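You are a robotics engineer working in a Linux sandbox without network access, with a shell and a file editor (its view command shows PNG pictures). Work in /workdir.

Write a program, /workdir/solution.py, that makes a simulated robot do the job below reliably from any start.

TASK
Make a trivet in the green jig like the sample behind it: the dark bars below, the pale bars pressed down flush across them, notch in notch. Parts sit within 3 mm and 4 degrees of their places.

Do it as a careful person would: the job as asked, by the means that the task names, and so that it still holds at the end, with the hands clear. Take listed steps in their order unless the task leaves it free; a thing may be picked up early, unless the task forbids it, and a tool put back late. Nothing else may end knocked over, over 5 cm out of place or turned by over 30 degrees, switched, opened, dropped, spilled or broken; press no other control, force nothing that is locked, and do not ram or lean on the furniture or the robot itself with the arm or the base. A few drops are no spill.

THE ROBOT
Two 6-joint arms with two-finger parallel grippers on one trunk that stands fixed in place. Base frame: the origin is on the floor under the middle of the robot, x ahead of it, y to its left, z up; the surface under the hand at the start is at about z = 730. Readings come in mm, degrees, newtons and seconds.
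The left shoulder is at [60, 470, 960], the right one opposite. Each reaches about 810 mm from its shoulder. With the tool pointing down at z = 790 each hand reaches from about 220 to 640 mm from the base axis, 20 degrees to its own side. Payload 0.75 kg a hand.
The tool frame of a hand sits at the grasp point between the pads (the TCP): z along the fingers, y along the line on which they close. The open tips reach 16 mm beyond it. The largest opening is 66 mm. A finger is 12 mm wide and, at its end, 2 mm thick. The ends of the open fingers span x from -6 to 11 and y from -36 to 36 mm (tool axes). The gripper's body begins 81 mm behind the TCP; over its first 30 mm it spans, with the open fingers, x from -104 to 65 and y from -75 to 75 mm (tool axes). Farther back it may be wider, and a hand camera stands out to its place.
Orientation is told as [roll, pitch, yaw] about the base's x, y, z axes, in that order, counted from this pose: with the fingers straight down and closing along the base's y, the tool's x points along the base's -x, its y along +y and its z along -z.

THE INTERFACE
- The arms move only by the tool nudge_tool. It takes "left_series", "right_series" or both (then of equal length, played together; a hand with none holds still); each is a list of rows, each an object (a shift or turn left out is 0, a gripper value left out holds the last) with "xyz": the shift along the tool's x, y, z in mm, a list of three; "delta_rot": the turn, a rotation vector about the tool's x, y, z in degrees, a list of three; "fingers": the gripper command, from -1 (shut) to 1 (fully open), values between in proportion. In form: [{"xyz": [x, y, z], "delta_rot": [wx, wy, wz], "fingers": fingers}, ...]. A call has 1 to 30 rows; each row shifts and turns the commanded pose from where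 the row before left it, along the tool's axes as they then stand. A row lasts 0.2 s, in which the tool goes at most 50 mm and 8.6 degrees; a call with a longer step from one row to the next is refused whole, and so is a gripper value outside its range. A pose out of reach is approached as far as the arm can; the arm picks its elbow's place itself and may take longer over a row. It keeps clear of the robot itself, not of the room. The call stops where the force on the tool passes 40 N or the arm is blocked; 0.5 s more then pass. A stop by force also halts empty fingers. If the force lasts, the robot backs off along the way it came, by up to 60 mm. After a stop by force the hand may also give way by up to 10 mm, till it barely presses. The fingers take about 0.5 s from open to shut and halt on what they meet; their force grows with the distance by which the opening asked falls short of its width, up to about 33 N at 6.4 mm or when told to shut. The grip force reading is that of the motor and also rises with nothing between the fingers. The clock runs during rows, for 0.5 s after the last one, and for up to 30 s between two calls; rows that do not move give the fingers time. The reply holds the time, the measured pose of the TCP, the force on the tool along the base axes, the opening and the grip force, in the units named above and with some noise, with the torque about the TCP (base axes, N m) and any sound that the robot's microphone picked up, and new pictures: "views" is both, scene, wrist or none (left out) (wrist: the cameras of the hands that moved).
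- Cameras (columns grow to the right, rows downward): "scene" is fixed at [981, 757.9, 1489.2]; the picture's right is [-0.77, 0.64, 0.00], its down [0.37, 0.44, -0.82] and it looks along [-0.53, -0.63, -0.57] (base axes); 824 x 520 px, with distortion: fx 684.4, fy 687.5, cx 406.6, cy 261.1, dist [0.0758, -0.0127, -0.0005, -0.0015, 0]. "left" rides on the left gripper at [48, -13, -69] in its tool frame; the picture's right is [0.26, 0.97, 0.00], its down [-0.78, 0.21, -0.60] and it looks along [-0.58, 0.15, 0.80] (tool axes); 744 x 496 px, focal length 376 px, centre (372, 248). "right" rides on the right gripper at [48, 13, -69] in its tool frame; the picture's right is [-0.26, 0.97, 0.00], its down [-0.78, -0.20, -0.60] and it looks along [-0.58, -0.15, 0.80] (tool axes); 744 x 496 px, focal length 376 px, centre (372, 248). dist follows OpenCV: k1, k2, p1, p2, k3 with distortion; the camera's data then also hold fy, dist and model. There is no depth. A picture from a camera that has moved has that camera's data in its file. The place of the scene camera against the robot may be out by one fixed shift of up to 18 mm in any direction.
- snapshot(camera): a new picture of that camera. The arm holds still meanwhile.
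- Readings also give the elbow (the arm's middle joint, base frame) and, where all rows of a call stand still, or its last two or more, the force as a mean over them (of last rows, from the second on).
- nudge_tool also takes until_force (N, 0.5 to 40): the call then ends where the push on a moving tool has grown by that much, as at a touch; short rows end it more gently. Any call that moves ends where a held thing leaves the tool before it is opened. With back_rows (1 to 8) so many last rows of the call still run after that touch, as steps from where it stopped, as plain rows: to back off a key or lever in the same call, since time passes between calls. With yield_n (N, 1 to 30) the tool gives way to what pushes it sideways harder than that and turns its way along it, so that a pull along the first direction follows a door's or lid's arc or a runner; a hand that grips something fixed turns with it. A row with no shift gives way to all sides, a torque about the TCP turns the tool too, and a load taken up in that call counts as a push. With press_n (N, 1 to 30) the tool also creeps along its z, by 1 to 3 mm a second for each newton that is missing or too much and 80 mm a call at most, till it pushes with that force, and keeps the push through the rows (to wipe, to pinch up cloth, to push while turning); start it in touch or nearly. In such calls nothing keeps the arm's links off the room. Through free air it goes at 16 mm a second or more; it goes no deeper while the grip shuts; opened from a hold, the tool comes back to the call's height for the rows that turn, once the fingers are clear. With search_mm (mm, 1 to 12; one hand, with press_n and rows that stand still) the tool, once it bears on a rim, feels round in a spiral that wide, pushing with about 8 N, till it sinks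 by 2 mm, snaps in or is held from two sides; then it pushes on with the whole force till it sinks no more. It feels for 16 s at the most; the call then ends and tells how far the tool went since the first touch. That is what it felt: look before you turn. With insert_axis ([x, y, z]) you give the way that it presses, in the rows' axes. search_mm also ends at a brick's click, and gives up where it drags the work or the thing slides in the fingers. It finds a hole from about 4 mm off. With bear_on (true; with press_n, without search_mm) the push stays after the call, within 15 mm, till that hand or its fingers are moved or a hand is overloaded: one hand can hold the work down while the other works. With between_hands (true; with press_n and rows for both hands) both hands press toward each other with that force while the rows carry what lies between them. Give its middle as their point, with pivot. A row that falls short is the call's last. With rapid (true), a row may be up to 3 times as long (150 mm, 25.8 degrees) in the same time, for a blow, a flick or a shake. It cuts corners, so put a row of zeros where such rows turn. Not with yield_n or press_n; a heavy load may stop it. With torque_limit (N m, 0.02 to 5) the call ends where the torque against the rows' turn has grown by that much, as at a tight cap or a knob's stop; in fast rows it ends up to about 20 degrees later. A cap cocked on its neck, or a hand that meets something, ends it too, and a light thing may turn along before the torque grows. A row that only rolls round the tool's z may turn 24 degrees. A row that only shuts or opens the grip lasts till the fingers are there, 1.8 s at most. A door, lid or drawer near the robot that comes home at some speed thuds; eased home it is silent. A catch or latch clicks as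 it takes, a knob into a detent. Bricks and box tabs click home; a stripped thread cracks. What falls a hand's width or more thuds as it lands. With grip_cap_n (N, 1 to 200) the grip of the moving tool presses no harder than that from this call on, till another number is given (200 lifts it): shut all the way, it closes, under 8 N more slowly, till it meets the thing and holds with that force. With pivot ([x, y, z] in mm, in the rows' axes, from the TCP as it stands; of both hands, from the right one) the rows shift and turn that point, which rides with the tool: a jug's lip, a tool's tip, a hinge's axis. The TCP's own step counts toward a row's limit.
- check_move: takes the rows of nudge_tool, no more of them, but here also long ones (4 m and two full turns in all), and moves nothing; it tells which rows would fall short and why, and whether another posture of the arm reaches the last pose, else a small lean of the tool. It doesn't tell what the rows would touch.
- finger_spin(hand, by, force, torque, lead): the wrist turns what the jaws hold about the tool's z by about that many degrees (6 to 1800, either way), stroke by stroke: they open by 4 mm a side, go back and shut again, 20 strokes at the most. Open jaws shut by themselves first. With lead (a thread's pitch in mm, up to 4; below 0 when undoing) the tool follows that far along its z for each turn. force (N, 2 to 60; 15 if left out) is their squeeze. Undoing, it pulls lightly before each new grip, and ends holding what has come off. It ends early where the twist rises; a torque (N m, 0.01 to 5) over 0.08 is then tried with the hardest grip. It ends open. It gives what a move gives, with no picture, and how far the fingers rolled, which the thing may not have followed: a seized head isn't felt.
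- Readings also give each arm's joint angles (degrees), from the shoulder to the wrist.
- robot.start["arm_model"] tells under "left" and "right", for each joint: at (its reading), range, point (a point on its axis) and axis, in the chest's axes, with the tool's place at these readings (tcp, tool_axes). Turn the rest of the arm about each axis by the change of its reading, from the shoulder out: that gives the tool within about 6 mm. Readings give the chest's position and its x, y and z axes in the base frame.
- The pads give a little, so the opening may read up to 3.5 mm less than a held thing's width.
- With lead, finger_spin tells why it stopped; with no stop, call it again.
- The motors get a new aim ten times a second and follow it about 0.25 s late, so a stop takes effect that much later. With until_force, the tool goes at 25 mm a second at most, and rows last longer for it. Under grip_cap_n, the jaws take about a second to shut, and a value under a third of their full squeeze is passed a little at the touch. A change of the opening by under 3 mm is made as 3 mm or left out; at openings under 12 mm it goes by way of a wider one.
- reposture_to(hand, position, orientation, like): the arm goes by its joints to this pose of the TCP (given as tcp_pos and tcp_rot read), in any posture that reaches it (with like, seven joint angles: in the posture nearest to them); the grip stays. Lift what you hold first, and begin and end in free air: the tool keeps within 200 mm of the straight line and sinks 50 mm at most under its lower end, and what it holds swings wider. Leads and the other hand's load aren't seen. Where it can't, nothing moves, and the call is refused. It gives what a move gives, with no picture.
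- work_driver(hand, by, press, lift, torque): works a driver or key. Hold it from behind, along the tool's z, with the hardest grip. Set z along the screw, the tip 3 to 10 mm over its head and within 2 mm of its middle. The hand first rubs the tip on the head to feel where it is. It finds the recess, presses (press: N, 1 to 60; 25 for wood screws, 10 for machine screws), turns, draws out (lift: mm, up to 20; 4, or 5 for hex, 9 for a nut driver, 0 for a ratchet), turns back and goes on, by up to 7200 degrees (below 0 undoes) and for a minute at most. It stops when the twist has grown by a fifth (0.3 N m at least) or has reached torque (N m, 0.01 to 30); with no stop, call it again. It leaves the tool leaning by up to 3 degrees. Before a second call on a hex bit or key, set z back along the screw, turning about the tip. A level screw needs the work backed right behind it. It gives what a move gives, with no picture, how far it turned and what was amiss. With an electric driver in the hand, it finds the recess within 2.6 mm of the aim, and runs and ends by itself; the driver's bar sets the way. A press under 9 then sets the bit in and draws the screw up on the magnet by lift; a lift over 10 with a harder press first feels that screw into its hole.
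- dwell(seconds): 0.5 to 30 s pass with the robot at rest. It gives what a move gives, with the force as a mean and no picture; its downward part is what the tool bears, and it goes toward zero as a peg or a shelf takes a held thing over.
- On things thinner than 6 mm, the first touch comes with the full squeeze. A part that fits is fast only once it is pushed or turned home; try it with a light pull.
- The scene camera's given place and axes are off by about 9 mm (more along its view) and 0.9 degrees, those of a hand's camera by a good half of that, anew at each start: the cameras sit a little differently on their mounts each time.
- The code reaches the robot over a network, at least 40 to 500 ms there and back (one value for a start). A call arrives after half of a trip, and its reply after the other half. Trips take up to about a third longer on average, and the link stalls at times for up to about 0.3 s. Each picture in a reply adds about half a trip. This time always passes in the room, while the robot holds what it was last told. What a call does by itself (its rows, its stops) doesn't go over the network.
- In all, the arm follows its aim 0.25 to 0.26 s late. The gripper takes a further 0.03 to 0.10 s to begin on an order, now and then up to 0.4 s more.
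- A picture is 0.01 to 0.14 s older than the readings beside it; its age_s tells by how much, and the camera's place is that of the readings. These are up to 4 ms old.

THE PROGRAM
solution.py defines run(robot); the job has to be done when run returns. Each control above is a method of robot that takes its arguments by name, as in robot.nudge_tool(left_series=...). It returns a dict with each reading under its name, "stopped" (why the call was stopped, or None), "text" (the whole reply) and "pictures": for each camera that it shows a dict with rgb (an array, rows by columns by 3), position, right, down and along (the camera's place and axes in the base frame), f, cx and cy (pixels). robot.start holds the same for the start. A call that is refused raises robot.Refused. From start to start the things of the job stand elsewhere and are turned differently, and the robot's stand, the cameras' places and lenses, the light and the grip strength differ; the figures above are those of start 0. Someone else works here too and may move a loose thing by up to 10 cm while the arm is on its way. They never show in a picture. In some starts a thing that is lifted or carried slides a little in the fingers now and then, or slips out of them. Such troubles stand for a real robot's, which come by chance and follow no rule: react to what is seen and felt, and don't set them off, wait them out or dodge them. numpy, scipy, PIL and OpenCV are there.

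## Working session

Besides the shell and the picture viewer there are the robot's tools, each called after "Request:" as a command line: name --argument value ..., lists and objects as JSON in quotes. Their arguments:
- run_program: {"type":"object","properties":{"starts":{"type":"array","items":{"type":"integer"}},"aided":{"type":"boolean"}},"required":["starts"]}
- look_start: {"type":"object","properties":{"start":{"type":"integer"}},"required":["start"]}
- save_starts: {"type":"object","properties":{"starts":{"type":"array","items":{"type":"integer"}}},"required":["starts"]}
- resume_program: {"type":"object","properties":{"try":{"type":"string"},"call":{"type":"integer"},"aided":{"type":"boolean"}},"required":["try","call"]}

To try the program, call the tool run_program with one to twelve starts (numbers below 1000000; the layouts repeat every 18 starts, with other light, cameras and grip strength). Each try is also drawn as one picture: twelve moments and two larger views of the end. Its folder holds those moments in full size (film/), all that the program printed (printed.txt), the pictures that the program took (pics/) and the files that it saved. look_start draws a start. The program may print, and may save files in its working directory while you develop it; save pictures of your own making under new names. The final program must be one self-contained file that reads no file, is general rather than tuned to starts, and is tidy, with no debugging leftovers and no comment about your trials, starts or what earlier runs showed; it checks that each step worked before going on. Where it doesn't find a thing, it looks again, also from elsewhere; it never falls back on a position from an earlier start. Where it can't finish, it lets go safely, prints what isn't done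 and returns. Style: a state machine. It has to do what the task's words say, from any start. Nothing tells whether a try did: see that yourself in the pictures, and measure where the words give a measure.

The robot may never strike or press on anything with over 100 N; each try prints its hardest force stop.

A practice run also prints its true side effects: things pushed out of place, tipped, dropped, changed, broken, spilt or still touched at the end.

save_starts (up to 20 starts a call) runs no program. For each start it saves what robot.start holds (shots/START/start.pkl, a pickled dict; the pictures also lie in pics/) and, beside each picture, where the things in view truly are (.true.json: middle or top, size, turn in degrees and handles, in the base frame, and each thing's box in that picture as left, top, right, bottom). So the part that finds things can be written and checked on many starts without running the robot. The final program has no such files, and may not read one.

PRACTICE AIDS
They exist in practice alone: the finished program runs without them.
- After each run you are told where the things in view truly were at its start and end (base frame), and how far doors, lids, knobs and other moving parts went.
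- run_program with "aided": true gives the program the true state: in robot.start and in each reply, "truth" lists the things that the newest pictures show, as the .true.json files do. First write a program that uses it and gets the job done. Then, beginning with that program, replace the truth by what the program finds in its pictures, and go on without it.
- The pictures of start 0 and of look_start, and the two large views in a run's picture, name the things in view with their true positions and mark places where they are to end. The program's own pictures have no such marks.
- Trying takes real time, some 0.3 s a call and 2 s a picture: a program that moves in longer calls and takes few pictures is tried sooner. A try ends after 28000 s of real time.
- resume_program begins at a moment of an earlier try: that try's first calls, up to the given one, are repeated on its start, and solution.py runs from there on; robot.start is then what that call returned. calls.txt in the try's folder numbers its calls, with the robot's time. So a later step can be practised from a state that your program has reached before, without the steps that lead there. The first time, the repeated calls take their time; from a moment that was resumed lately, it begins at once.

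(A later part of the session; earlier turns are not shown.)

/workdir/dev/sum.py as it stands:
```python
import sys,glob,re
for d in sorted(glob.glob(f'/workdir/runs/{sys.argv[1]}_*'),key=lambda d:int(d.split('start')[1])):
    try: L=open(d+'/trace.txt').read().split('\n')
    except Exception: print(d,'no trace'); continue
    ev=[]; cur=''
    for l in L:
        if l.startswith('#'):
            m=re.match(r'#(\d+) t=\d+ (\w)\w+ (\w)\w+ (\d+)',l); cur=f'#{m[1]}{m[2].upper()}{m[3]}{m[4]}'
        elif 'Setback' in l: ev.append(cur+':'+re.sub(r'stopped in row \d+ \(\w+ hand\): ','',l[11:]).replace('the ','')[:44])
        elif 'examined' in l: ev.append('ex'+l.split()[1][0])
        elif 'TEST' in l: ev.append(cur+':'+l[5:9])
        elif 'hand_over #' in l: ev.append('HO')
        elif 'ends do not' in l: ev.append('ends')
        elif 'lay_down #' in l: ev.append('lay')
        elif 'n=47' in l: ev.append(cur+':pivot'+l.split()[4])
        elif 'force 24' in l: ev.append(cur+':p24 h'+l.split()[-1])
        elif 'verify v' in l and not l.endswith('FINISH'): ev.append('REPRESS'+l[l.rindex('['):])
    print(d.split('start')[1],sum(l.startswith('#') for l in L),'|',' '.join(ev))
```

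Request:
run_program --starts '[107,112,113,114,115,116,117,118,119,120,121,122]'

```text
start 107: the program ran to its end; ended at 1265 s after 721 calls; force stops 0; side effects: none; picture: runs/014_start107/film.png
truly, at the start (base frame, mm): long trivet bar middle [597.0, 210.0, 739.0], turned 5.0 degrees; medium trivet bar middle [578.0, 171.0, 739.0], turned 0.0 degrees; medium trivet bar middle [602.0, 298.0, 739.0], turned 19.0 degrees; short trivet bar middle [351.0, 178.0, 739.0], turned -96.0 degrees; short trivet bar middle [404.0, 229.0, 739.0], turned -96.0 degrees; long trivet bar middle [578.0, -195.0, 739.0], turned 5.0 degrees; medium trivet bar middle [550.0, -134.0, 739.0], turned 0.0 degrees; medium trivet bar middle [563.0, -244.0, 739.0], turned -7.0 degrees; short trivet bar middle [323.0, -181.0, 739.0], turned -90.0 degrees; short trivet bar middle [385.0, -204.0, 739.0], turned -115.0 degrees; tea light middle [610.0, 497.0, 738.0], turned -90.0 degrees; sample sign middle [790.0, 205.0, 750.0], turned -90.0 degrees; burner cup middle [610.0, 575.0, 739.0], turned -90.0 degrees
truly, at the end (base frame, mm): long trivet bar middle [520.0, 10.0, 751.0], turned 0.0 degrees; medium trivet bar middle [520.0, 48.0, 751.0], turned 0.0 degrees; medium trivet bar middle [520.0, -28.0, 751.0], turned 0.0 degrees; short trivet bar middle [520.0, 86.0, 751.0], turned 0.0 degrees; short trivet bar middle [520.0, -66.0, 751.0], turned -180.0 degrees; long trivet bar middle [519.0, 10.0, 751.0], turned 90.0 degrees; medium trivet bar middle [557.0, 10.0, 751.0], turned 90.0 degrees; medium trivet bar middle [481.0, 10.0, 751.0], turned 90.0 degrees; short trivet bar middle [595.0, 10.0, 751.0], turned -90.0 degrees; short trivet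 bar middle [443.0, 10.0, 751.0], turned 90.0 degrees; tea light middle [610.0, 497.0, 738.0], turned -90.0 degrees; fondue fork middle [624.0, 660.0, 818.0], turned -90.0 degrees; burner cup middle [610.0, 575.0, 739.0], turned -90.0 degrees
setbacks 1 calls 722 clock 1265.0 real 1674 cpu 144

start 112: the program ran to its end; ended at 1026 s after 469 calls; force stops 0; side effects: none; picture: runs/014_start112/film.png
truly, at the start (base frame, mm): long trivet bar middle [482.0, 72.0, 739.0], turned -1.0 degrees; medium trivet bar middle [550.0, 22.0, 739.0], turned 0.0 degrees; medium trivet bar middle [549.0, 135.0, 739.0], turned -9.0 degrees; short trivet bar middle [252.0, 28.0, 739.0], turned -81.0 degrees; short trivet bar middle [319.0, 83.0, 739.0], turned -93.0 degrees; long trivet bar middle [459.0, -341.0, 739.0], turned -2.0 degrees; medium trivet bar middle [541.0, -282.0, 739.0], turned 4.0 degrees; medium trivet bar middle [434.0, -401.0, 739.0], turned 6.0 degrees; short trivet bar middle [258.0, -295.0, 739.0], turned -78.0 degrees; short trivet bar middle [308.0, -397.0, 739.0], turned -93.0 degrees; sample trivet middle [690.0, -140.0, 739.0], turned -90.0 degrees
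truly, at the end (base frame, mm): long trivet bar middle [420.0, -140.0, 751.0], turned 180.0 degrees; medium trivet bar middle [419.0, -178.0, 751.0], turned 180.0 degrees; medium trivet bar middle [419.0, -102.0, 751.0], turned -180.0 degrees; short trivet bar middle [420.0, -64.0, 751.0], turned -180.0 degrees; short trivet bar middle [420.0, -216.0, 751.0], turned 0.0 degrees; long trivet bar middle [420.0, -140.0, 751.0], turned 90.0 degrees; medium trivet bar middle [458.0, -140.0, 751.0], turned 90.0 degrees; medium trivet bar middle [382.0, -140.0, 751.0], turned 90.0 degrees; short trivet bar middle [495.0, -141.0, 751.0], turned -90.0 degrees; short trivet bar middle [344.0, -141.0, 751.0], turned -90.0 degrees; burner cup middle [510.0, 425.0, 739.0], turned -90.0 degrees; tea light middle [510.0, 347.0, 738.0], turned -90.0 degrees; fork holder middle [590.0, 510.0, 773.0], turned 0.0 degrees; fondue pot middle [669.0, 385.0, 765.0], turned 0.0 degrees
setbacks 2 calls 470 clock 1026.1 real 1393 cpu 150

start 113: the program ran to its end; ended at 826 s after 416 calls; force stops 0; side effects: none; picture: runs/014_start113/film.png
truly, at the start (base frame, mm): long trivet bar middle [494.0, 59.0, 739.0], turned 4.0 degrees; medium trivet bar middle [537.0, 1.0, 739.0], turned -1.0 degrees; medium trivet bar middle [480.0, 160.0, 739.0], turned 28.0 degrees; short trivet bar middle [300.0, -16.0, 739.0], turned -87.0 degrees; short trivet bar middle [354.0, 69.0, 739.0], turned -88.0 degrees; long trivet bar middle [588.0, -343.0, 739.0], turned 2.0 degrees; medium trivet bar middle [482.0, -293.0, 739.0], turned 0.0 degrees; medium trivet bar middle [576.0, -414.0, 739.0], turned 3.0 degrees; short trivet bar middle [307.0, -274.0, 739.0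], turned -95.0 degrees; short trivet bar middle [407.0, -378.0, 739.0], turned -75.0 degrees; tea light middle [560.0, 347.0, 738.0], turned -90.0 degrees
truly, at the end (base frame, mm): long trivet bar middle [469.0, -141.0, 751.0], turned 0.0 degrees; medium trivet bar middle [469.0, -179.0, 751.0], turned 0.0 degrees; medium trivet bar middle [469.0, -103.0, 751.0], turned 180.0 degrees; short trivet bar middle [469.0, -217.0, 751.0], turned 180.0 degrees; short trivet bar middle [470.0, -65.0, 751.0], turned 180.0 degrees; long trivet bar middle [470.0, -140.0, 751.0], turned -90.0 degrees; medium trivet bar middle [508.0, -141.0, 751.0], turned 90.0 degrees; medium trivet bar middle [432.0, -140.0, 751.0], turned 90.0 degrees; short trivet bar middle [394.0, -141.0, 751.0], turned -90.0 degrees; short trivet bar middle [546.0, -141.0, 751.0], turned 90.0 degrees; fondue fork middle [574.0, 510.0, 818.0], turned -90.0 degrees; fondue fork middle [618.0, 510.0, 818.0], turned -90.0 degrees; burner cup middle [560.0, 425.0, 739.0], turned -90.0 degrees; tea light middle [560.0, 347.0, 738.0], turned -90.0 degrees; fondue fork middle [662.0, 510.0, 818.0], turned -90.0 degrees; fork holder middle [640.0, 510.0, 773.0], turned 0.0 degrees
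setbacks 3 calls 417 clock 825.9 real 1163 cpu 63

start 114: the program ran to its end; ended at 875 s after 495 calls; force stops 0; side effects: none; picture: runs/014_start114/film.png
truly, at the start (base frame, mm): long trivet bar middle [558.0, 157.0, 739.0], turned 4.0 degrees; medium trivet bar middle [505.0, 112.0, 739.0], turned -4.0 degrees; medium trivet bar middle [577.0, 215.0, 739.0], turned 13.0 degrees; short trivet bar middle [324.0, 110.0, 739.0], turned -94.0 degrees; short trivet bar middle [420.0, 222.0, 739.0], turned -91.0 degrees; long trivet bar middle [497.0, -244.0, 739.0], turned 2.0 degrees; medium trivet bar middle [558.0, -205.0, 739.0], turned 2.0 degrees; medium trivet bar middle [539.0, -323.0, 739.0], turned 16.0 degrees; short trivet bar middle [275.0, -188.0, 739.0], turned -88.0 degrees; short trivet bar middle [309.0, -179.0, 739.0], turned -92.0 degrees; tea light middle [560.0, 447.0, 738.0], turned -90.0 degrees; sample sign middle [740.0, 155.0, 750.0], turned -90.0 degrees
truly, at the end (base frame, mm): long trivet bar middle [469.0, -41.0, 751.0], turned 0.0 degrees; medium trivet bar middle [469.0, -3.0, 751.0], turned 0.0 degrees; medium trivet bar middle [469.0, -79.0, 751.0], turned 180.0 degrees; short trivet bar middle [470.0, -116.0, 751.0], turned -180.0 degrees; short trivet bar middle [470.0, 36.0, 751.0], turned 0.0 degrees; long trivet bar middle [470.0, -40.0, 751.0], turned 90.0 degrees; medium trivet bar middle [508.0, -40.0, 751.0], turned 90.0 degrees; medium trivet bar middle [432.0, -40.0, 751.0], turned 90.0 degrees; short trivet bar middle [545.0, -41.0, 751.0], turned 90.0 degrees; short trivet bar middle [394.0, -40.0, 751.0], turned -90.0 degrees; fondue fork middle [574.0, 610.0, 818.0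], turned -90.0 degrees; tea light middle [560.0, 447.0, 738.0], turned -90.0 degrees; burner cup middle [560.0, 525.0, 739.0], turned -90.0 degrees; fondue fork middle [618.0, 610.0, 818.0], turned -90.0 degrees; fondue fork middle [662.0, 610.0, 818.0], turned -90.0 degrees; fork holder middle [640.0, 610.0, 773.0], turned 0.0 degrees
setbacks 2 calls 496 clock 875.4 real 1278 cpu 77

start 115: the program ran to its end; ended at 780 s after 430 calls; force stops 0; side effects: none; picture: runs/014_start115/film.png
truly, at the start (base frame, mm): long trivet bar middle [517.0, 165.0, 739.0], turned 1.0 degrees; medium trivet bar middle [538.0, 125.0, 739.0], turned -1.0 degrees; medium trivet bar middle [489.0, 226.0, 739.0], turned -13.0 degrees; short trivet bar middle [299.0, 211.0, 739.0], turned -74.0 degrees; short trivet bar middle [368.0, 169.0, 739.0], turned -94.0 degrees; long trivet bar middle [522.0, -243.0, 739.0], turned -3.0 degrees; medium trivet bar middle [511.0, -189.0, 739.0], turned -4.0 degrees; medium trivet bar middle [506.0, -320.0, 739.0], turned -10.0 degrees; short trivet bar middle [301.0, -260.0, 739.0], turned -86.0 degrees; short trivet bar middle [360.0, -232.0, 739.0], turned -72.0 degrees
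truly, at the end (base frame, mm): long trivet bar middle [469.0, -41.0, 751.0], turned 0.0 degrees; medium trivet bar middle [469.0, -3.0, 751.0], turned 0.0 degrees; medium trivet bar middle [469.0, -79.0, 751.0], turned 180.0 degrees; short trivet bar middle [470.0, 36.0, 751.0], turned 0.0 degrees; short trivet bar middle [470.0, -116.0, 751.0], turned 180.0 degrees; long trivet bar middle [470.0, -40.0, 751.0], turned 90.0 degrees; medium trivet bar middle [508.0, -40.0, 751.0], turned 90.0 degrees; medium trivet bar middle [432.0, -40.0, 751.0], turned 90.0 degrees; short trivet bar middle [394.0, -41.0, 751.0], turned -90.0 degrees; short trivet bar middle [545.0, -41.0, 751.0], turned 90.0 degrees
setbacks 3 calls 431 clock 780.1 real 1138 cpu 60

start 116: the program ran to its end; ended at 751 s after 356 calls; force stops 0; side effects: none; picture: runs/014_start116/film.png
truly, at the start (base frame, mm): long trivet bar middle [462.0, 212.0, 739.0], turned -7.0 degrees; medium trivet bar middle [527.0, 154.0, 739.0], turned -1.0 degrees; medium trivet bar middle [461.0, 277.0, 739.0], turned 5.0 degrees; short trivet bar middle [239.0, 176.0, 739.0], turned -86.0 degrees; short trivet bar middle [305.0, 235.0, 739.0], turned -87.0 degrees; long trivet bar middle [495.0, -188.0, 739.0], turned -4.0 degrees; medium trivet bar middle [546.0, -137.0, 739.0], turned -1.0 degrees; medium trivet bar middle [449.0, -263.0, 739.0], turned -6.0 degrees; short trivet bar middle [272.0, -249.0, 739.0], turned -97.0 degrees; short trivet bar middle [249.0, -99.0, 739.0], turned -98.0 degrees; tea light middle [510.0, 497.0, 738.0], turned -90.0 degrees; sample sign middle [690.0, 205.0, 750.0], turned -90.0 degrees; sample trivet middle [690.0, 10.0, 739.0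], turned -90.0 degrees; burner cup middle [510.0, 575.0, 739.0], turned -90.0 degrees; fondue pot middle [669.0, 535.0, 765.0], turned 0.0 degrees; fondue fork middle [524.0, 660.0, 818.0], turned -90.0 degrees
truly, at the end (base frame, mm): long trivet bar middle [420.0, 10.0, 751.0], turned 0.0 degrees; medium trivet bar middle [420.0, -28.0, 751.0], turned 0.0 degrees; medium trivet bar middle [420.0, 48.0, 751.0], turned 0.0 degrees; short trivet bar middle [420.0, -66.0, 751.0], turned 180.0 degrees; short trivet bar middle [419.0, 86.0, 751.0], turned 0.0 degrees; long trivet bar middle [420.0, 9.0, 751.0], turned 90.0 degrees; medium trivet bar middle [458.0, 9.0, 751.0], turned 90.0 degrees; medium trivet bar middle [382.0, 10.0, 751.0], turned 90.0 degrees; short trivet bar middle [344.0, 10.0, 751.0], turned -90.0 degrees; short trivet bar middle [495.0, 9.0, 751.0], turned 90.0 degrees; tea light middle [510.0, 497.0, 738.0], turned -90.0 degrees; fondue fork middle [524.0, 660.0, 818.0], turned -90.0 degrees; burner cup middle [510.0, 575.0, 739.0], turned -90.0 degrees; fondue fork middle [568.0, 660.0, 818.0], turned -90.0 degrees; fondue fork middle [612.0, 660.0, 818.0], turned -90.0 degrees; fondue pot middle [669.0, 535.0, 765.0], turned 0.0 degrees
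setbacks 1 calls 357 clock 750.9 real 1065 cpu 55

start 117: the program ran to its end; ended at 662 s after 377 calls; force stops 0; side effects: none; picture: runs/014_start117/film.png
truly, at the start (base frame, mm): long trivet bar middle [496.0, 116.0, 739.0], turned 3.0 degrees; medium trivet bar middle [486.0, 76.0, 739.0], turned 0.0 degrees; medium trivet bar middle [524.0, 201.0, 739.0], turned 20.0 degrees; short trivet bar middle [295.0, 124.0, 739.0], turned 108.0 degrees; short trivet bar middle [353.0, 110.0, 739.0], turned -86.0 degrees; long trivet bar middle [491.0, -293.0, 739.0], turned 7.0 degrees; medium trivet bar middle [565.0, -232.0, 739.0], turned 4.0 degrees; medium trivet bar middle [503.0, -371.0, 739.0], turned -4.0 degrees; short trivet bar middle [301.0, -245.0, 739.0], turned -90.0 degrees; short trivet bar middle [351.0, -304.0, 739.0], turned -96.0 degrees
truly, at the end (base frame, mm): long trivet bar middle [469.0, -91.0, 751.0], turned 180.0 degrees; medium trivet bar middle [469.0, -129.0, 751.0], turned 180.0 degrees; medium trivet bar middle [469.0, -53.0, 751.0], turned 0.0 degrees; short trivet bar middle [469.0, -167.0, 751.0], turned 180.0 degrees; short trivet bar middle [469.0, -15.0, 751.0], turned 180.0 degrees; long trivet bar middle [470.0, -90.0, 751.0], turned 90.0 degrees; medium trivet bar middle [508.0, -91.0, 751.0], turned 90.0 degrees; medium trivet bar middle [432.0, -90.0, 751.0], turned 90.0 degrees; short trivet bar middle [394.0, -90.0, 751.0], turned -90.0 degrees; short trivet bar middle [545.0, -91.0, 751.0], turned -90.0 degrees; fondue fork middle [574.0, 560.0, 818.0], turned -90.0 degrees; burner cup middle [560.0, 475.0, 739.0], turned -90.0 degrees; tea light middle [560.0, 397.0, 738.0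], turned -90.0 degrees; fondue fork middle [618.0, 560.0, 818.0], turned -90.0 degrees; fork holder middle [640.0, 560.0, 773.0], turned 0.0 degrees
setbacks 0 calls 378 clock 662.1 real 959 cpu 48

start 118: the program ran to its end; ended at 689 s after 347 calls; force stops 0; side effects: none; picture: runs/014_start118/film.png
truly, at the start (base frame, mm): long trivet bar middle [505.0, 225.0, 739.0], turned 0.0 degrees; medium trivet bar middle [493.0, 182.0, 739.0], turned -1.0 degrees; medium trivet bar middle [469.0, 262.0, 739.0], turned 1.0 degrees; short trivet bar middle [226.0, 242.0, 739.0], turned -93.0 degrees; short trivet bar middle [293.0, 225.0, 739.0], turned -69.0 degrees; long trivet bar middle [496.0, -181.0, 739.0], turned 0.0 degrees; medium trivet bar middle [467.0, -134.0, 739.0], turned 6.0 degrees; medium trivet bar middle [471.0, -284.0, 739.0], turned -6.0 degrees; short trivet bar middle [242.0, -156.0, 739.0], turned -82.0 degrees; short trivet bar middle [319.0, -183.0, 739.0], turned -118.0 degrees; tea light middle [510.0, 497.0, 738.0], turned -90.0 degrees; sample trivet middle [690.0, 10.0, 739.0], turned -90.0 degrees
truly, at the end (base frame, mm): long trivet bar middle [420.0, 9.0, 751.0], turned 0.0 degrees; medium trivet bar middle [419.0, -29.0, 751.0], turned 0.0 degrees; medium trivet bar middle [420.0, 47.0, 751.0], turned 0.0 degrees; short trivet bar middle [419.0, -67.0, 751.0], turned 0.0 degrees; short trivet bar middle [420.0, 85.0, 751.0], turned 0.0 degrees; long trivet bar middle [420.0, 10.0, 751.0], turned 90.0 degrees; medium trivet bar middle [457.0, 9.0, 751.0], turned 90.0 degrees; medium trivet bar middle [382.0, 10.0, 751.0], turned 90.0 degrees; short trivet bar middle [495.0, 9.0, 751.0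], turned -90.0 degrees; short trivet bar middle [344.0, 10.0, 751.0], turned -90.0 degrees; tea light middle [510.0, 497.0, 738.0], turned -90.0 degrees; fondue fork middle [524.0, 660.0, 818.0], turned -90.0 degrees; burner cup middle [510.0, 575.0, 739.0], turned -90.0 degrees; fondue fork middle [568.0, 660.0, 818.0], turned -90.0 degrees; fondue fork middle [612.0, 660.0, 818.0], turned -90.0 degrees; fork holder middle [590.0, 660.0, 773.0], turned 0.0 degrees
setbacks 0 calls 348 clock 689.3 real 992 cpu 57

start 119: the program ran to its end; ended at 826 s after 449 calls; force stops 0; side effects: none; picture: runs/014_start119/film.png
truly, at the start (base frame, mm): long trivet bar middle [617.0, 163.0, 739.0], turned -7.0 degrees; medium trivet bar middle [579.0, 94.0, 739.0], turned 0.0 degrees; medium trivet bar middle [556.0, 255.0, 739.0], turned 15.0 degrees; short trivet bar middle [357.0, 189.0, 739.0], turned 71.0 degrees; short trivet bar middle [422.0, 168.0, 739.0], turned -88.0 degrees; long trivet bar middle [608.0, -255.0, 739.0], turned -3.0 degrees; medium trivet bar middle [576.0, -199.0, 739.0], turned 0.0 degrees; medium trivet bar middle [526.0, -340.0, 739.0], turned 0.0 degrees; short trivet bar middle [356.0, -245.0, 739.0], turned -93.0 degrees; short trivet bar middle [399.0, -296.0, 739.0], turned -93.0 degrees; tea light middle [610.0, 447.0, 738.0], turned -90.0 degrees
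truly, at the end (base frame, mm): long trivet bar middle [519.0, -41.0, 751.0], turned 0.0 degrees; medium trivet bar middle [519.0, -79.0, 751.0], turned 0.0 degrees; medium trivet bar middle [520.0, -3.0, 751.0], turned 0.0 degrees; short trivet bar middle [519.0, -117.0, 751.0], turned 0.0 degrees; short trivet bar middle [520.0, 36.0, 751.0], turned 0.0 degrees; long trivet bar middle [520.0, -40.0, 751.0], turned 90.0 degrees; medium trivet bar middle [558.0, -40.0, 751.0], turned 90.0 degrees; medium trivet bar middle [482.0, -40.0, 751.0], turned -90.0 degrees; short trivet bar middle [444.0, -40.0, 751.0], turned -90.0 degrees; short trivet bar middle [595.0, -41.0, 751.0], turned 90.0 degrees; tea light middle [610.0, 447.0, 738.0], turned -90.0 degrees; burner cup middle [610.0, 525.0, 739.0], turned -90.0 degrees
setbacks 1 calls 450 clock 826.0 real 1229 cpu 67

start 120: the program ran to its end; ended at 708 s after 401 calls; force stops 0; side effects: none; picture: runs/014_start120/film.png
truly, at the start (base frame, mm): long trivet bar middle [612.0, 154.0, 739.0], turned 0.0 degrees; medium trivet bar middle [588.0, 114.0, 739.0], turned 5.0 degrees; medium trivet bar middle [582.0, 190.0, 739.0], turned -4.0 degrees; short trivet bar middle [345.0, 197.0, 739.0], turned -105.0 degrees; short trivet bar middle [448.0, 220.0, 739.0], turned -99.0 degrees; long trivet bar middle [624.0, -250.0, 739.0], turned 6.0 degrees; medium trivet bar middle [582.0, -187.0, 739.0], turned 4.0 degrees; medium trivet bar middle [601.0, -326.0, 739.0], turned -8.0 degrees; short trivet bar middle [351.0, -178.0, 739.0], turned -99.0 degrees; short trivet bar middle [436.0, -286.0, 739.0], turned -71.0 degrees
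truly, at the end (base frame, mm): long trivet bar middle [519.0, -41.0, 751.0], turned 180.0 degrees; medium trivet bar middle [519.0, -3.0, 751.0], turned 0.0 degrees; medium trivet bar middle [519.0, -79.0, 751.0], turned 180.0 degrees; short trivet bar middle [520.0, 36.0, 751.0], turned -180.0 degrees; short trivet bar middle [520.0, -116.0, 751.0], turned -180.0 degrees; long trivet bar middle [520.0, -41.0, 751.0], turned 90.0 degrees; medium trivet bar middle [558.0, -40.0, 751.0], turned 90.0 degrees; medium trivet bar middle [482.0, -41.0, 751.0], turned -90.0 degrees; short trivet bar middle [444.0, -41.0, 751.0], turned -90.0 degrees; short trivet bar middle [595.0, -41.0, 751.0], turned 90.0 degrees; tea light middle [610.0, 447.0, 738.0], turned -90.0 degrees; burner cup middle [610.0, 525.0, 739.0], turned -90.0 degrees
setbacks 0 calls 402 clock 708.4 real 1063 cpu 55

start 121: the program ran to its end; ended at 598 s after 341 calls; force stops 0; side effects: none; picture: runs/014_start121/film.png
truly, at the start (base frame, mm): long trivet bar middle [527.0, 218.0, 739.0], turned 3.0 degrees; medium trivet bar middle [504.0, 177.0, 739.0], turned -3.0 degrees; medium trivet bar middle [433.0, 291.0, 739.0], turned 10.0 degrees; short trivet bar middle [256.0, 223.0, 739.0], turned -95.0 degrees; short trivet bar middle [304.0, 227.0, 739.0], turned -85.0 degrees; long trivet bar middle [494.0, -205.0, 739.0], turned 2.0 degrees; medium trivet bar middle [471.0, -125.0, 739.0], turned 0.0 degrees; medium trivet bar middle [505.0, -262.0, 739.0], turned -10.0 degrees; short trivet bar middle [260.0, -247.0, 739.0], turned -72.0 degrees; short trivet bar middle [358.0, -248.0, 739.0], turned -95.0 degrees; sample trivet middle [690.0, 10.0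, 739.0], turned -90.0 degrees
truly, at the end (base frame, mm): long trivet bar middle [420.0, 9.0, 751.0], turned 0.0 degrees; medium trivet bar middle [420.0, 47.0, 751.0], turned 0.0 degrees; medium trivet bar middle [419.0, -29.0, 751.0], turned 0.0 degrees; short trivet bar middle [420.0, -67.0, 751.0], turned 0.0 degrees; short trivet bar middle [420.0, 85.0, 751.0], turned 0.0 degrees; long trivet bar middle [420.0, 9.0, 751.0], turned 90.0 degrees; medium trivet bar middle [457.0, 9.0, 751.0], turned 90.0 degrees; medium trivet bar middle [382.0, 9.0, 751.0], turned 90.0 degrees; short trivet bar middle [495.0, 9.0, 751.0], turned -90.0 degrees; short trivet bar middle [344.0, 9.0, 751.0], turned -90.0 degrees; tea light middle [510.0, 497.0, 738.0], turned -90.0 degrees; fondue fork middle [524.0, 660.0, 818.0], turned -90.0 degrees; burner cup middle [510.0, 575.0, 739.0], turned -90.0 degrees; fondue fork middle [568.0, 660.0, 818.0], turned -90.0 degrees; fondue fork middle [612.0, 660.0, 818.0], turned -90.0 degrees; fondue pot middle [670.0, 535.0, 765.0], turned 0.0 degrees
setbacks 0 calls 342 clock 597.9 real 891 cpu 40

start 122: the program ran to its end; ended at 644 s after 352 calls; force stops 0; side effects: none; picture: runs/014_start122/film.png
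truly, at the start (base frame, mm): long trivet bar middle [512.0, 173.0, 739.0], turned 4.0 degrees; medium trivet bar middle [540.0, 117.0, 739.0], turned 0.0 degrees; medium trivet bar middle [489.0, 211.0, 739.0], turned 0.0 degrees; short trivet bar middle [308.0, 198.0, 739.0], turned -105.0 degrees; short trivet bar middle [366.0, 188.0, 739.0], turned -89.0 degrees; long trivet bar middle [544.0, -241.0, 739.0], turned 1.0 degrees; medium trivet bar middle [528.0, -201.0, 739.0], turned -3.0 degrees; medium trivet bar middle [509.0, -330.0, 739.0], turned 6.0 degrees; short trivet bar middle [319.0, -208.0, 739.0], turned -85.0 degrees; short trivet bar middle [368.0, -266.0, 739.0], turned -104.0 degrees
truly, at the end (base frame, mm): long trivet bar middle [469.0, -41.0, 751.0], turned 0.0 degrees; medium trivet bar middle [470.0, -3.0, 751.0], turned 0.0 degrees; medium trivet bar middle [469.0, -79.0, 751.0], turned 180.0 degrees; short trivet bar middle [469.0, -117.0, 751.0], turned 180.0 degrees; short trivet bar middle [470.0, 35.0, 751.0], turned 0.0 degrees; long trivet bar middle [470.0, -40.0, 751.0], turned 90.0 degrees; medium trivet bar middle [507.0, -41.0, 751.0], turned 90.0 degrees; medium trivet bar middle [432.0, -40.0, 751.0], turned 90.0 degrees; short trivet bar middle [546.0, -41.0, 751.0], turned 90.0 degrees; short trivet bar middle [394.0, -40.0, 751.0], turned -90.0 degrees; fondue fork middle [574.0, 610.0, 818.0], turned -90.0 degrees; tea light middle [560.0, 447.0, 738.0], turned -90.0 degrees; burner cup middle [560.0, 525.0, 739.0], turned -90.0 degrees; fondue fork middle [618.0, 610.0, 818.0], turned -90.0 degrees; fondue fork middle [662.0, 610.0, 818.0], turned -90.0 degrees; fork holder middle [640.0, 610.0, 773.0],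 turned 0.0 degrees
setbacks 0 calls 353 clock 644.0 real 948 cpu 46
```

```bash
cd /workdir; dev/py dev/sum.py 014
```

```text
107 31 | lay exT lay lay lay lay lay lay lay lay lay #508Lp124:INSERT: bar has moved in fingers lay exT lay lay lay lay lay lay lay lay lay
112 14 | exT exT lay #212Rp124:PUSH_IN: bar did not go down #212Rp124:pivot0.79 #212Rp124:pivot0.85 exT exT #319Rp218:pivot0.00 #354Rp190:pivot0.00 #354Rp190:pivot0.00 #354Rp190:INSERT: bar rests on rim #354Rp190:pivot0.00 #354Rp190:pivot0.00
113 15 | #14Rd124:GRASP: held thing left tool; commanded pose  exT lay #225Rp218:CARRY: bar has slipped out #225Rp218:RECOVER: held thing left tool; commanded pos exT HO lay lay
114 15 | exT lay #203Rp190:INSERT: bar has moved in fingers lay exT #231Rp190:INSERT: bar has moved in fingers lay exT #386Rp124:p24 h8.1 #386Rp124:p24 h9.0 #386Rp124:p24 h8.6 exT
115 16 | exT #78Ld218:GRASP: held thing left tool; commanded pose  exT #119Rd124:GRASP: held thing left tool; commanded pose  exT exT #187Ld190:LAY_DOWN: held thing left tool; commanded po exT lay
116 12 | exT #107Ld190:GRASP: held thing left tool; commanded pose  exT
117 12 | lay lay
118 11 | exT
119 16 | lay exT #332Rp124:INSERT: bar has moved in fingers lay exT lay lay lay
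120 13 | lay lay lay
121 10 | 
122 11 | lay
```

```bash
cd /workdir; grep -E "^#|Setback|examined" runs/014_start107/trace.txt | cut -c1-170 | head -150
```

```text
#14 t=0 left dark 124 mm bar [352.8 178.7 739. ] -> 4 cost 0.1 tilt -0 off -20 roll 0 lean 0
#49 t=115 left dark 190 mm bar [579.5 167.8 739. ] -> 3 cost 0.8 tilt -14 off -17 roll 0 lean 0
#82 t=163 left dark 218 mm bar [599.  206.9 739. ] -> 2 cost 1.7 tilt 24 off 14 roll 0 lean 0
#119 t=219 left dark 190 mm bar [605.6 295.1 739. ] -> 1 cost 4.1 tilt 32 off 50 roll 0 lean 0
#153 t=271 left dark 124 mm bar [406.2 226.9 739. ] -> [348. -36.] cost 4.6 tilt -0 off -20 roll 0 lean 0
#170 t=299 right dark 124 mm bar [346.3 -33.4 739. ] -> 0 cost 0.5 tilt 14 off -23 roll 0 lean 0
   examined True [362.2 -95.5 738.9] [-1. -0. 90.]
#177 t=330 right dark 124 mm bar [362.2 -95.6 739. ] -> 0 cost 0.8 tilt -14 off -17 roll 0 lean 0
#211 t=382 right pale 124 mm bar [ 382.5 -207.1  739. ] -> 0 cost 0.5 tilt 14 off -22 roll 0 lean 0
#251 t=443 right pale 190 mm bar [ 561.2 -249.4  739. ] -> 1 cost 0.8 tilt -14 off -17 roll 0 lean 0
#290 t=504 right pale 218 mm bar [ 576.6 -200.   739. ] -> 2 cost 2.4 tilt 14 off 54 roll 0 lean 0
#326 t=573 right pale 190 mm bar [ 549.2 -138.4  739. ] -> 3 cost 4.8 tilt 32 off 52 roll 0 lean 0
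#361 t=643 left pale 124 mm bar [ 320.6 -183.1  739. ] -> 4 cost 13.5 tilt 32 off 49 roll 0 lean -12
#378 t=679 left pale 124 mm bar [431.5 168.3 739. ] -> 4 cost 13.3 tilt 32 off 49 roll 0 lean -12
#394 t=704 left pale 124 mm bar [430.8 166.5 739. ] -> 4 cost 13.3 tilt 32 off 49 roll 0 lean -12
#412 t=731 left pale 124 mm bar [431.2 166.9 739. ] -> 4 cost 13.3 tilt 32 off 49 roll 0 lean -12
#428 t=755 left pale 124 mm bar [430.1 168.9 739. ] -> 4 cost 13.4 tilt 32 off 49 roll 0 lean -12
#444 t=780 left pale 124 mm bar [429.4 169.4 739. ] -> 4 cost 13.4 tilt 32 off 49 roll 0 lean -12
#460 t=805 left pale 124 mm bar [432. 165. 739.] -> 4 cost 13.4 tilt 32 off 49 roll 0 lean -12
#476 t=830 left pale 124 mm bar [431.3 168.3 739. ] -> 4 cost 13.4 tilt 32 off 49 roll 0 lean -12
#492 t=855 left pale 124 mm bar [431.6 170.7 739. ] -> 4 cost 13.5 tilt 32 off 49 roll 0 lean -12
#508 t=880 left pale 124 mm bar [433.7 169.8 739. ] -> 4 cost 13.4 tilt 32 off 49 roll 0 lean -12
Setback in INSERT: the bar has moved in the fingers
   examined True [431.3 168.7 738.6] [-0. -0.  1.]
#532 t=944 left pale 124 mm bar [431.3 168.9 739. ] -> 4 cost 13.4 tilt 32 off 49 roll 0 lean -12
#548 t=973 left pale 124 mm bar [430.7 168.3 739. ] -> 4 cost 13.4 tilt 32 off 49 roll 0 lean -12
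#564 t=998 left pale 124 mm bar [431.7 166.4 739. ] -> 4 cost 13.4 tilt 32 off 49 roll 0 lean -12
#581 t=1024 left pale 124 mm bar [431.5 167.9 739. ] -> 4 cost 13.5 tilt 32 off 49 roll 0 lean -12
#597 t=1048 left pale 124 mm bar [429.1 169.4 739. ] -> 4 cost 13.4 tilt 32 off 49 roll 0 lean -12
#613 t=1073 left pale 124 mm bar [430.  169.2 739. ] -> 4 cost 13.5 tilt 32 off 49 roll 0 lean -12
#629 t=1097 left pale 124 mm bar [431.4 167.4 739. ] -> 4 cost 13.5 tilt 32 off 49 roll 0 lean -12
#646 t=1124 left pale 124 mm bar [432.1 167.6 739. ] -> 4 cost 13.5 tilt 32 off 49 roll 0 lean -12
#662 t=1149 left pale 124 mm bar [431.4 168.3 739. ] -> 4 cost 13.5 tilt 32 off 49 roll 0 lean -12
#678 t=1173 left pale 124 mm bar [431.5 167.5 739. ] -> 4 cost 13.4 tilt 32 off 49 roll 0 lean -12
```

View /workdir/runs/014_start107/film.png

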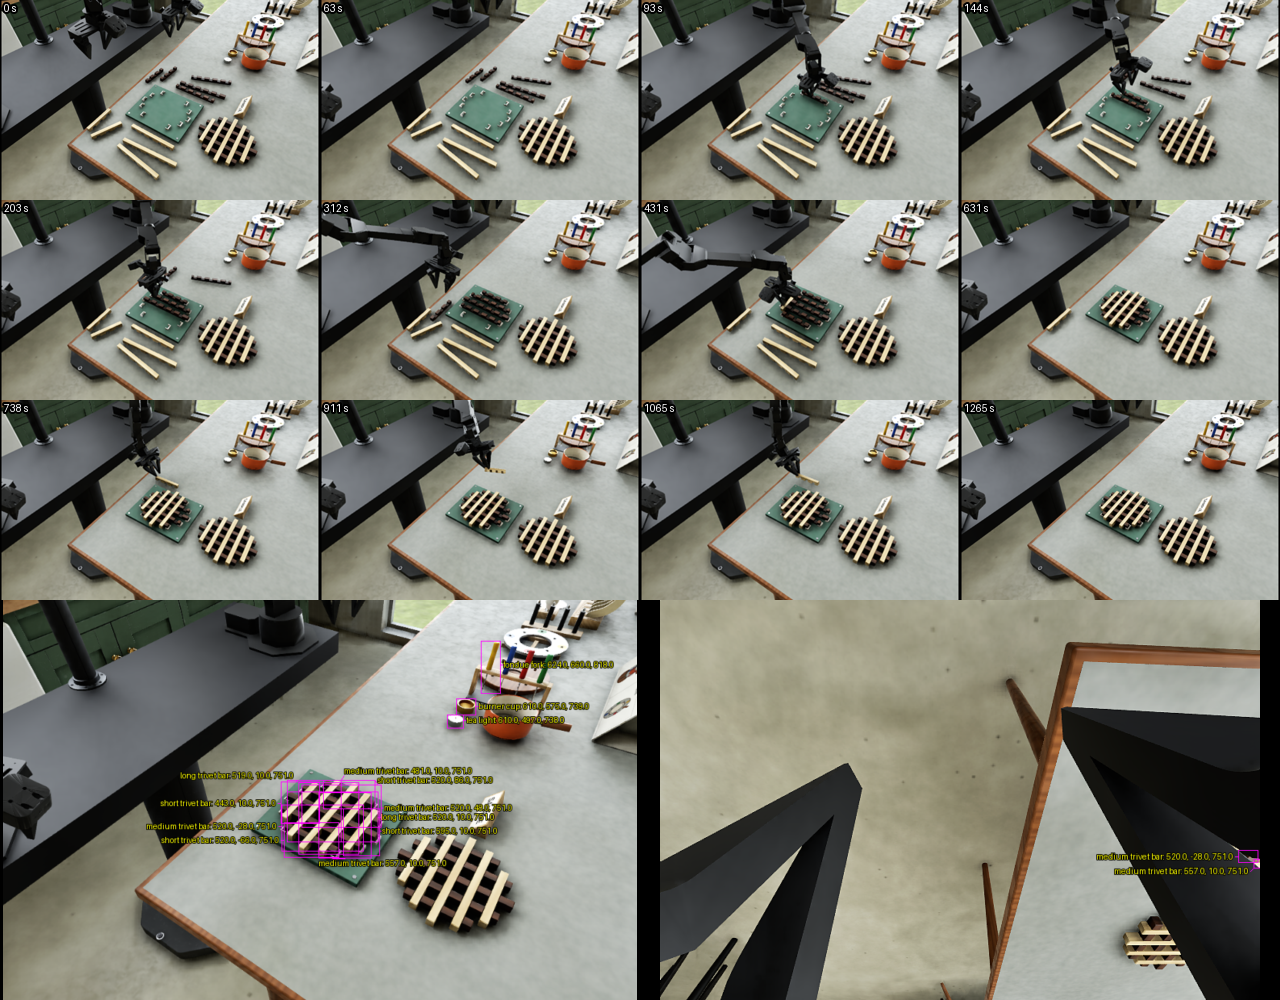

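```bash
cd /workdir; awk '/^#361/,/^#412/' runs/014_start107/trace.txt | cut -c1-200; echo ......; awk '/^#678/,0' runs/014_start107/trace.txt | cut -c1-200 | head -70; cat dev/mk; ls dev
```

```text
#361 t=643 left pale 124 mm bar [ 320.6 -183.1  739. ] -> 4 cost 13.5 tilt 32 off 49 roll 0 lean -12
   fit v83 approach n=2 0.96  bar [ 1.2 -0.6  0. ] [ 0.  -0.   0.1] tool [-0.2  0.1  0.6] op 49.6
     hover #363 [ 0.2 -1.4 36.5]
   fit v84 approach n=2 0.94  bar [0.2 0.1 0. ] [-0.  -0.   0.1] tool [-0.2 -0.1 -0.1] op 49.6
     creep #364 [ 1.8 -0.8 15.5]
     creep #365 [ 1.4 -0.1  4.7]
     creep #366 [-0.9 -0.4  1.6]
   fit v85 carry n=3 0.94  bar [0.2 0.  0.1] [ 0.1 -0.   0.1] tool [-0.  0.  0.] op 12.9
   fit v86 lay_down n=2 0.94  bar [-1.6 -0.1 -0. ] [ 0.2 -0.5  0.1] tool [-0.2 -0.7 -0.3] op 12.9
     hover #371 z ends [755.7 754.9] [ 1.1 -1.   3.6]
     creep #372 z ends [741.8 742.7] [-3.8  5.5  3. ]
     creep #373 z ends [738.4 739.2] [-3.4  5.8  6.7]
     push #374 z ends [737.9 739.2] [1.1 0.9 5.7]
   lay_down #374 -> RELEASE
     push #375 z ends [738.4 739.5] [-1.2  2.9  0.2]
   fit v87 inspect n=2 0.98  bar [-0.5  0.3  0. ] [0.  0.  0.8] tool [ 0.2 -0.4 -0.2] op 66.0
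   inspect ('table', True) -> CHOOSE
#378 t=679 left pale 124 mm bar [431.5 168.3 739. ] -> 4 cost 13.3 tilt 32 off 49 roll 0 lean -12
   fit v88 approach n=2 0.98  bar [-0. -0.  0.] [0. 0. 0.] tool [-0.   0.   0.1] op 49.6
     hover #380 [ 0.5  0.6 33.4]
   fit v89 approach n=2 0.96  bar [-0.1  0.1  0. ] [ 0.  0. -0.] tool [-0.4 -0.8  0. ] op 49.6
     creep #381 [-0.1  0.1 15.7]
     creep #382 [-0.7 -0.3  5.7]
     creep #383 [-0.3 -0.4 -1.1]
   fit v90 carry n=3 0.91  bar [0.4 0.4 0.2] [-0.3  0.2  0.1] tool [ 0.1 -0.3  0. ] op 13.3
   fit v91 lay_down n=2 0.91  bar [ 0.  0. -0.] [0.1 0.1 0. ] tool [-0.   0.  -0.2] op 13.3
     hover #387 z ends [755.4 754. ] [ 1.1 -1.1  3.7]
     creep #388 z ends [744.8 744.3] [-4.1  5.   4.7]
     creep #389 z ends [738.5 738.4] [-3.7  5.2  4.3]
     push #390 z ends [737.9 738.3] [0.6 1.2 5.8]
   lay_down #390 -> RELEASE
     push #391 z ends [737.7 738.3] [-0.8  3.  -0.8]
   fit v92 inspect n=2 0.98  bar [-1.2 -1.5  0. ] [0.  0.  0.2] tool [ 0.4 -0.3  0. ] op 66.0
   inspect ('table', True) -> CHOOSE
#394 t=704 left pale 124 mm bar [430.8 166.5 739. ] -> 4 cost 13.3 tilt 32 off 49 roll 0 lean -12
   fit v93 approach n=2 0.98  bar [-0. -0.  0.] [0. 0. 0.] tool [ 0.1 -0.2  0. ] op 50.0
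     hover #396 [ 2.7  2.4 31.2]
   fit v94 approach n=2 0.94  bar [-0.1  0.   0. ] [ 0.  0. -0.] tool [-0.4 -0.5 -0.1] op 50.0
     creep #397 [ 0.4 -2.5 15.7]
     creep #398 [ 0.2 -1.2 16.1]
     creep #399 [ 0.4 -1.1  6.6]
     creep #400 [-0.1  1.4 -0.2]
     creep #401 [-0.4 -0.3 -0.9]
   fit v95 carry n=3 0.92  bar [0.5 0.  0.4] [0.5 0.  0.2] tool [ 0.3 -0.3  0.2] op 13.3
   fit v96 lay_down n=2 0.92  bar [ 0.  0. -0.] [0.1 0.  0. ] tool [-0.5 -0.2 -0.3] op 13.3
     hover #405 z ends [756.3 754. ] [ 1.4 -1.   3.2]
     creep #406 z ends [745.4 744.2] [-3.6  6.   4. ]
     creep #407 z ends [739.2 738.7] [-5.3  5.1  6.6]
     push #408 z ends [738.5 738.6] [ 0.3 -2.9  6.9]
   lay_down #408 -> RELEASE
     push #409 z ends [738.5 738.7] [ 0.6 -1.3 -0.1]
   fit v97 inspect n=2 0.97  bar [-0.8 -1.1  0. ] [0.  0.  0.2] tool [ 0.1 -0.3 -0.2] op 66.0
   inspect ('table', True) -> CHOOSE
#412 t=731 left pale 124 mm bar [431.2 166.9 739. ] -> 4 cost 13.3 tilt 32 off 49 roll 0 lean -12
......
#678 t=1173 left pale 124 mm bar [431.5 167.5 739. ] -> 4 cost 13.4 tilt 32 off 49 roll 0 lean -12
   fit v182 approach n=2 0.98  bar [ 0.1 -0.1  0. ] [ 0.  0. -0.] tool [0.1 0.1 0.1] op 49.6
     hover #680 [ 1.5  0.  32.9]
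   fit v183 approach n=2 0.97  bar [-0.1  0.   0. ] [ 0.  0. -0.] tool [-0.3 -0.2 -0.1] op 49.6
     creep #681 [-0.3  0.4 15.5]
     creep #682 [-0.1  0.1  4.5]
     creep #683 [-0.5 -0.7 -0.7]
   fit v184 carry n=3 0.90  bar [-0.1 -0.2  0.4] [ 0.2  0.  -0.3] tool [ 0.1 -0.1  0.2] op 13.3
   fit v185 insert n=2 0.94  bar [ 0.1  0.  -0.3] [0.1 0.1 0.1] tool [-0.2  0.7 -0.4] op 13.3
     hover #688 along -1.2 across -3.6/-4.3 h 49.7/52.4
   fit v186 insert n=2 0.95  bar [ 0.1 -0.  -0.2] [0.  0.1 0. ] tool [ 0.1  0.1 -0.2] op 13.3
     hover #689 along 0.3 across 0.9/0.7 h 29.2/30.6
   fit v187 insert n=2 0.94  bar [ 0.  -0.  -0.1] [ 0.   0.1 -0. ] tool [-0.2  0.1 -0.2] op 13.3
     creep #690 along 0.5 across 2.5/2.7 h 25.2/26.7
     creep #691 along 0.4 across 2.2/2.0 h 18.1/19.2
     creep #692 along -0.1 across -0.2/-0.9 h 19.1/20.5
     creep #693 along 0.2 across 0.5/-0.0 h 17.8/19.1
     creep #694 along 0.4 across 1.6/1.4 h 12.3/13.1
     creep #695 along 0.3 across 0.8/0.4 h 8.4/9.3
     push #696 along 1.0 across -0.5/1.6 h 3.1/-0.3 F [ 3.4 -5.7  8.8] 5
     push #697 along 0.2 across -1.5/0.7 h 5.4/1.7 F [-12.7   6.3   0.5] 0
   fit v188 inspect n=2 0.98  bar [-0.6  0.2  1.8] [-0.   0.3  0.2] tool [-0.4  0.3 -1. ] op 66.0
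   inspect [0.9 1.8] -> PRESS
     hover #702 [599.3  38.3 789. ] [ 3.5 -1.8  3.3]
     creep #703 [597.1  38.7 773.1] [-13.2  11.    2.5]
     push #704 [591.7  42.6 761.7] [ 0.6 -0.2 18.9]
   press_on left lean 30 p124 force 17 h -0.3
     hover #709 [599.8 -31.2 781.5] [13.5 12.8 -3.3]
     creep #710 [601.7 -32.1 774.4] [-8.6 -7.7  2.1]
     creep #711 [596.9 -31.4 768.9] [3.3 1.8 2.6]
     creep #712 [598.6 -30.7 769.1] [-13.6 -11.    2.2]
     push #713 [596.7 -33.  761.9] [ 4.1  2.8 19.3]
   press_on right lean 31 p124 force 17 h -0.6
   press #715 -> CHOOSE
   verify v189 [('d124', [0.2, 0.3]), ('d190', [0.4, 0.2]), ('d218', [0.4, 0.4]), ('d190', [0.2, 0.4]), ('d124', [0.2, 0.3]), ('p124', [0.2, 0.3]), ('p190', [0.7, 0.6]), ('p218', [0.5, 0.3]), ('p190',
   calib [ 1.2 -0.3 -0.1 -1.8 -1.   0.5] [ 0.   0.2 -0.   0.3  0.8  0. ] [ 0.   0.4  0.5 -0.3 -0.2  0.1] [-1.1]
   calib [-2.4 -0.7  0.3  4.5  2.5 -1.2] [ 0.   0.3 -0.5 -0.6 -0.2  0. ] [-0.7 -0.1 -0.1  1.   0.2 -1. ] [-1.1]
   finish #721 -> DONE
#!/bin/bash
cd /workdir; cat src/[a-z]_*.py dev/dbg.py dev/trace.py "$@" > solution.py; python3 -m py_compile solution.py
ba0.py
ba1.py
ba2.py
ba3.pkl
ba3b.pkl
base0.py
base1.py
bev0.py
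c1.py
c2.py
c3.py
c4.py
c5.py
c6.py
c7.py
c8.py
cams3.pkl
dbg.py
drop.py
err0.py
err1.py
err3.pkl
fit0.py
g1.py
g2.py
g3.py
g4.py
ins.py
insp.py
k1.py
k2.py
k3.py
k4.py
k5.py
kin0.py
lib.py
mis.py
mk
mont.py
mount.pkl
p1.py
p2.py
p3.py
probe_base.py
py
snap.py
sum.py
sv.py
sv2.py
sv3.py
sv_prep.py
t1.py
t2.py
t3.py
t4.py
t5.py
t6.py
t7.py
t8.py
t9.py
trace.py
v1.py
vis0.py
```

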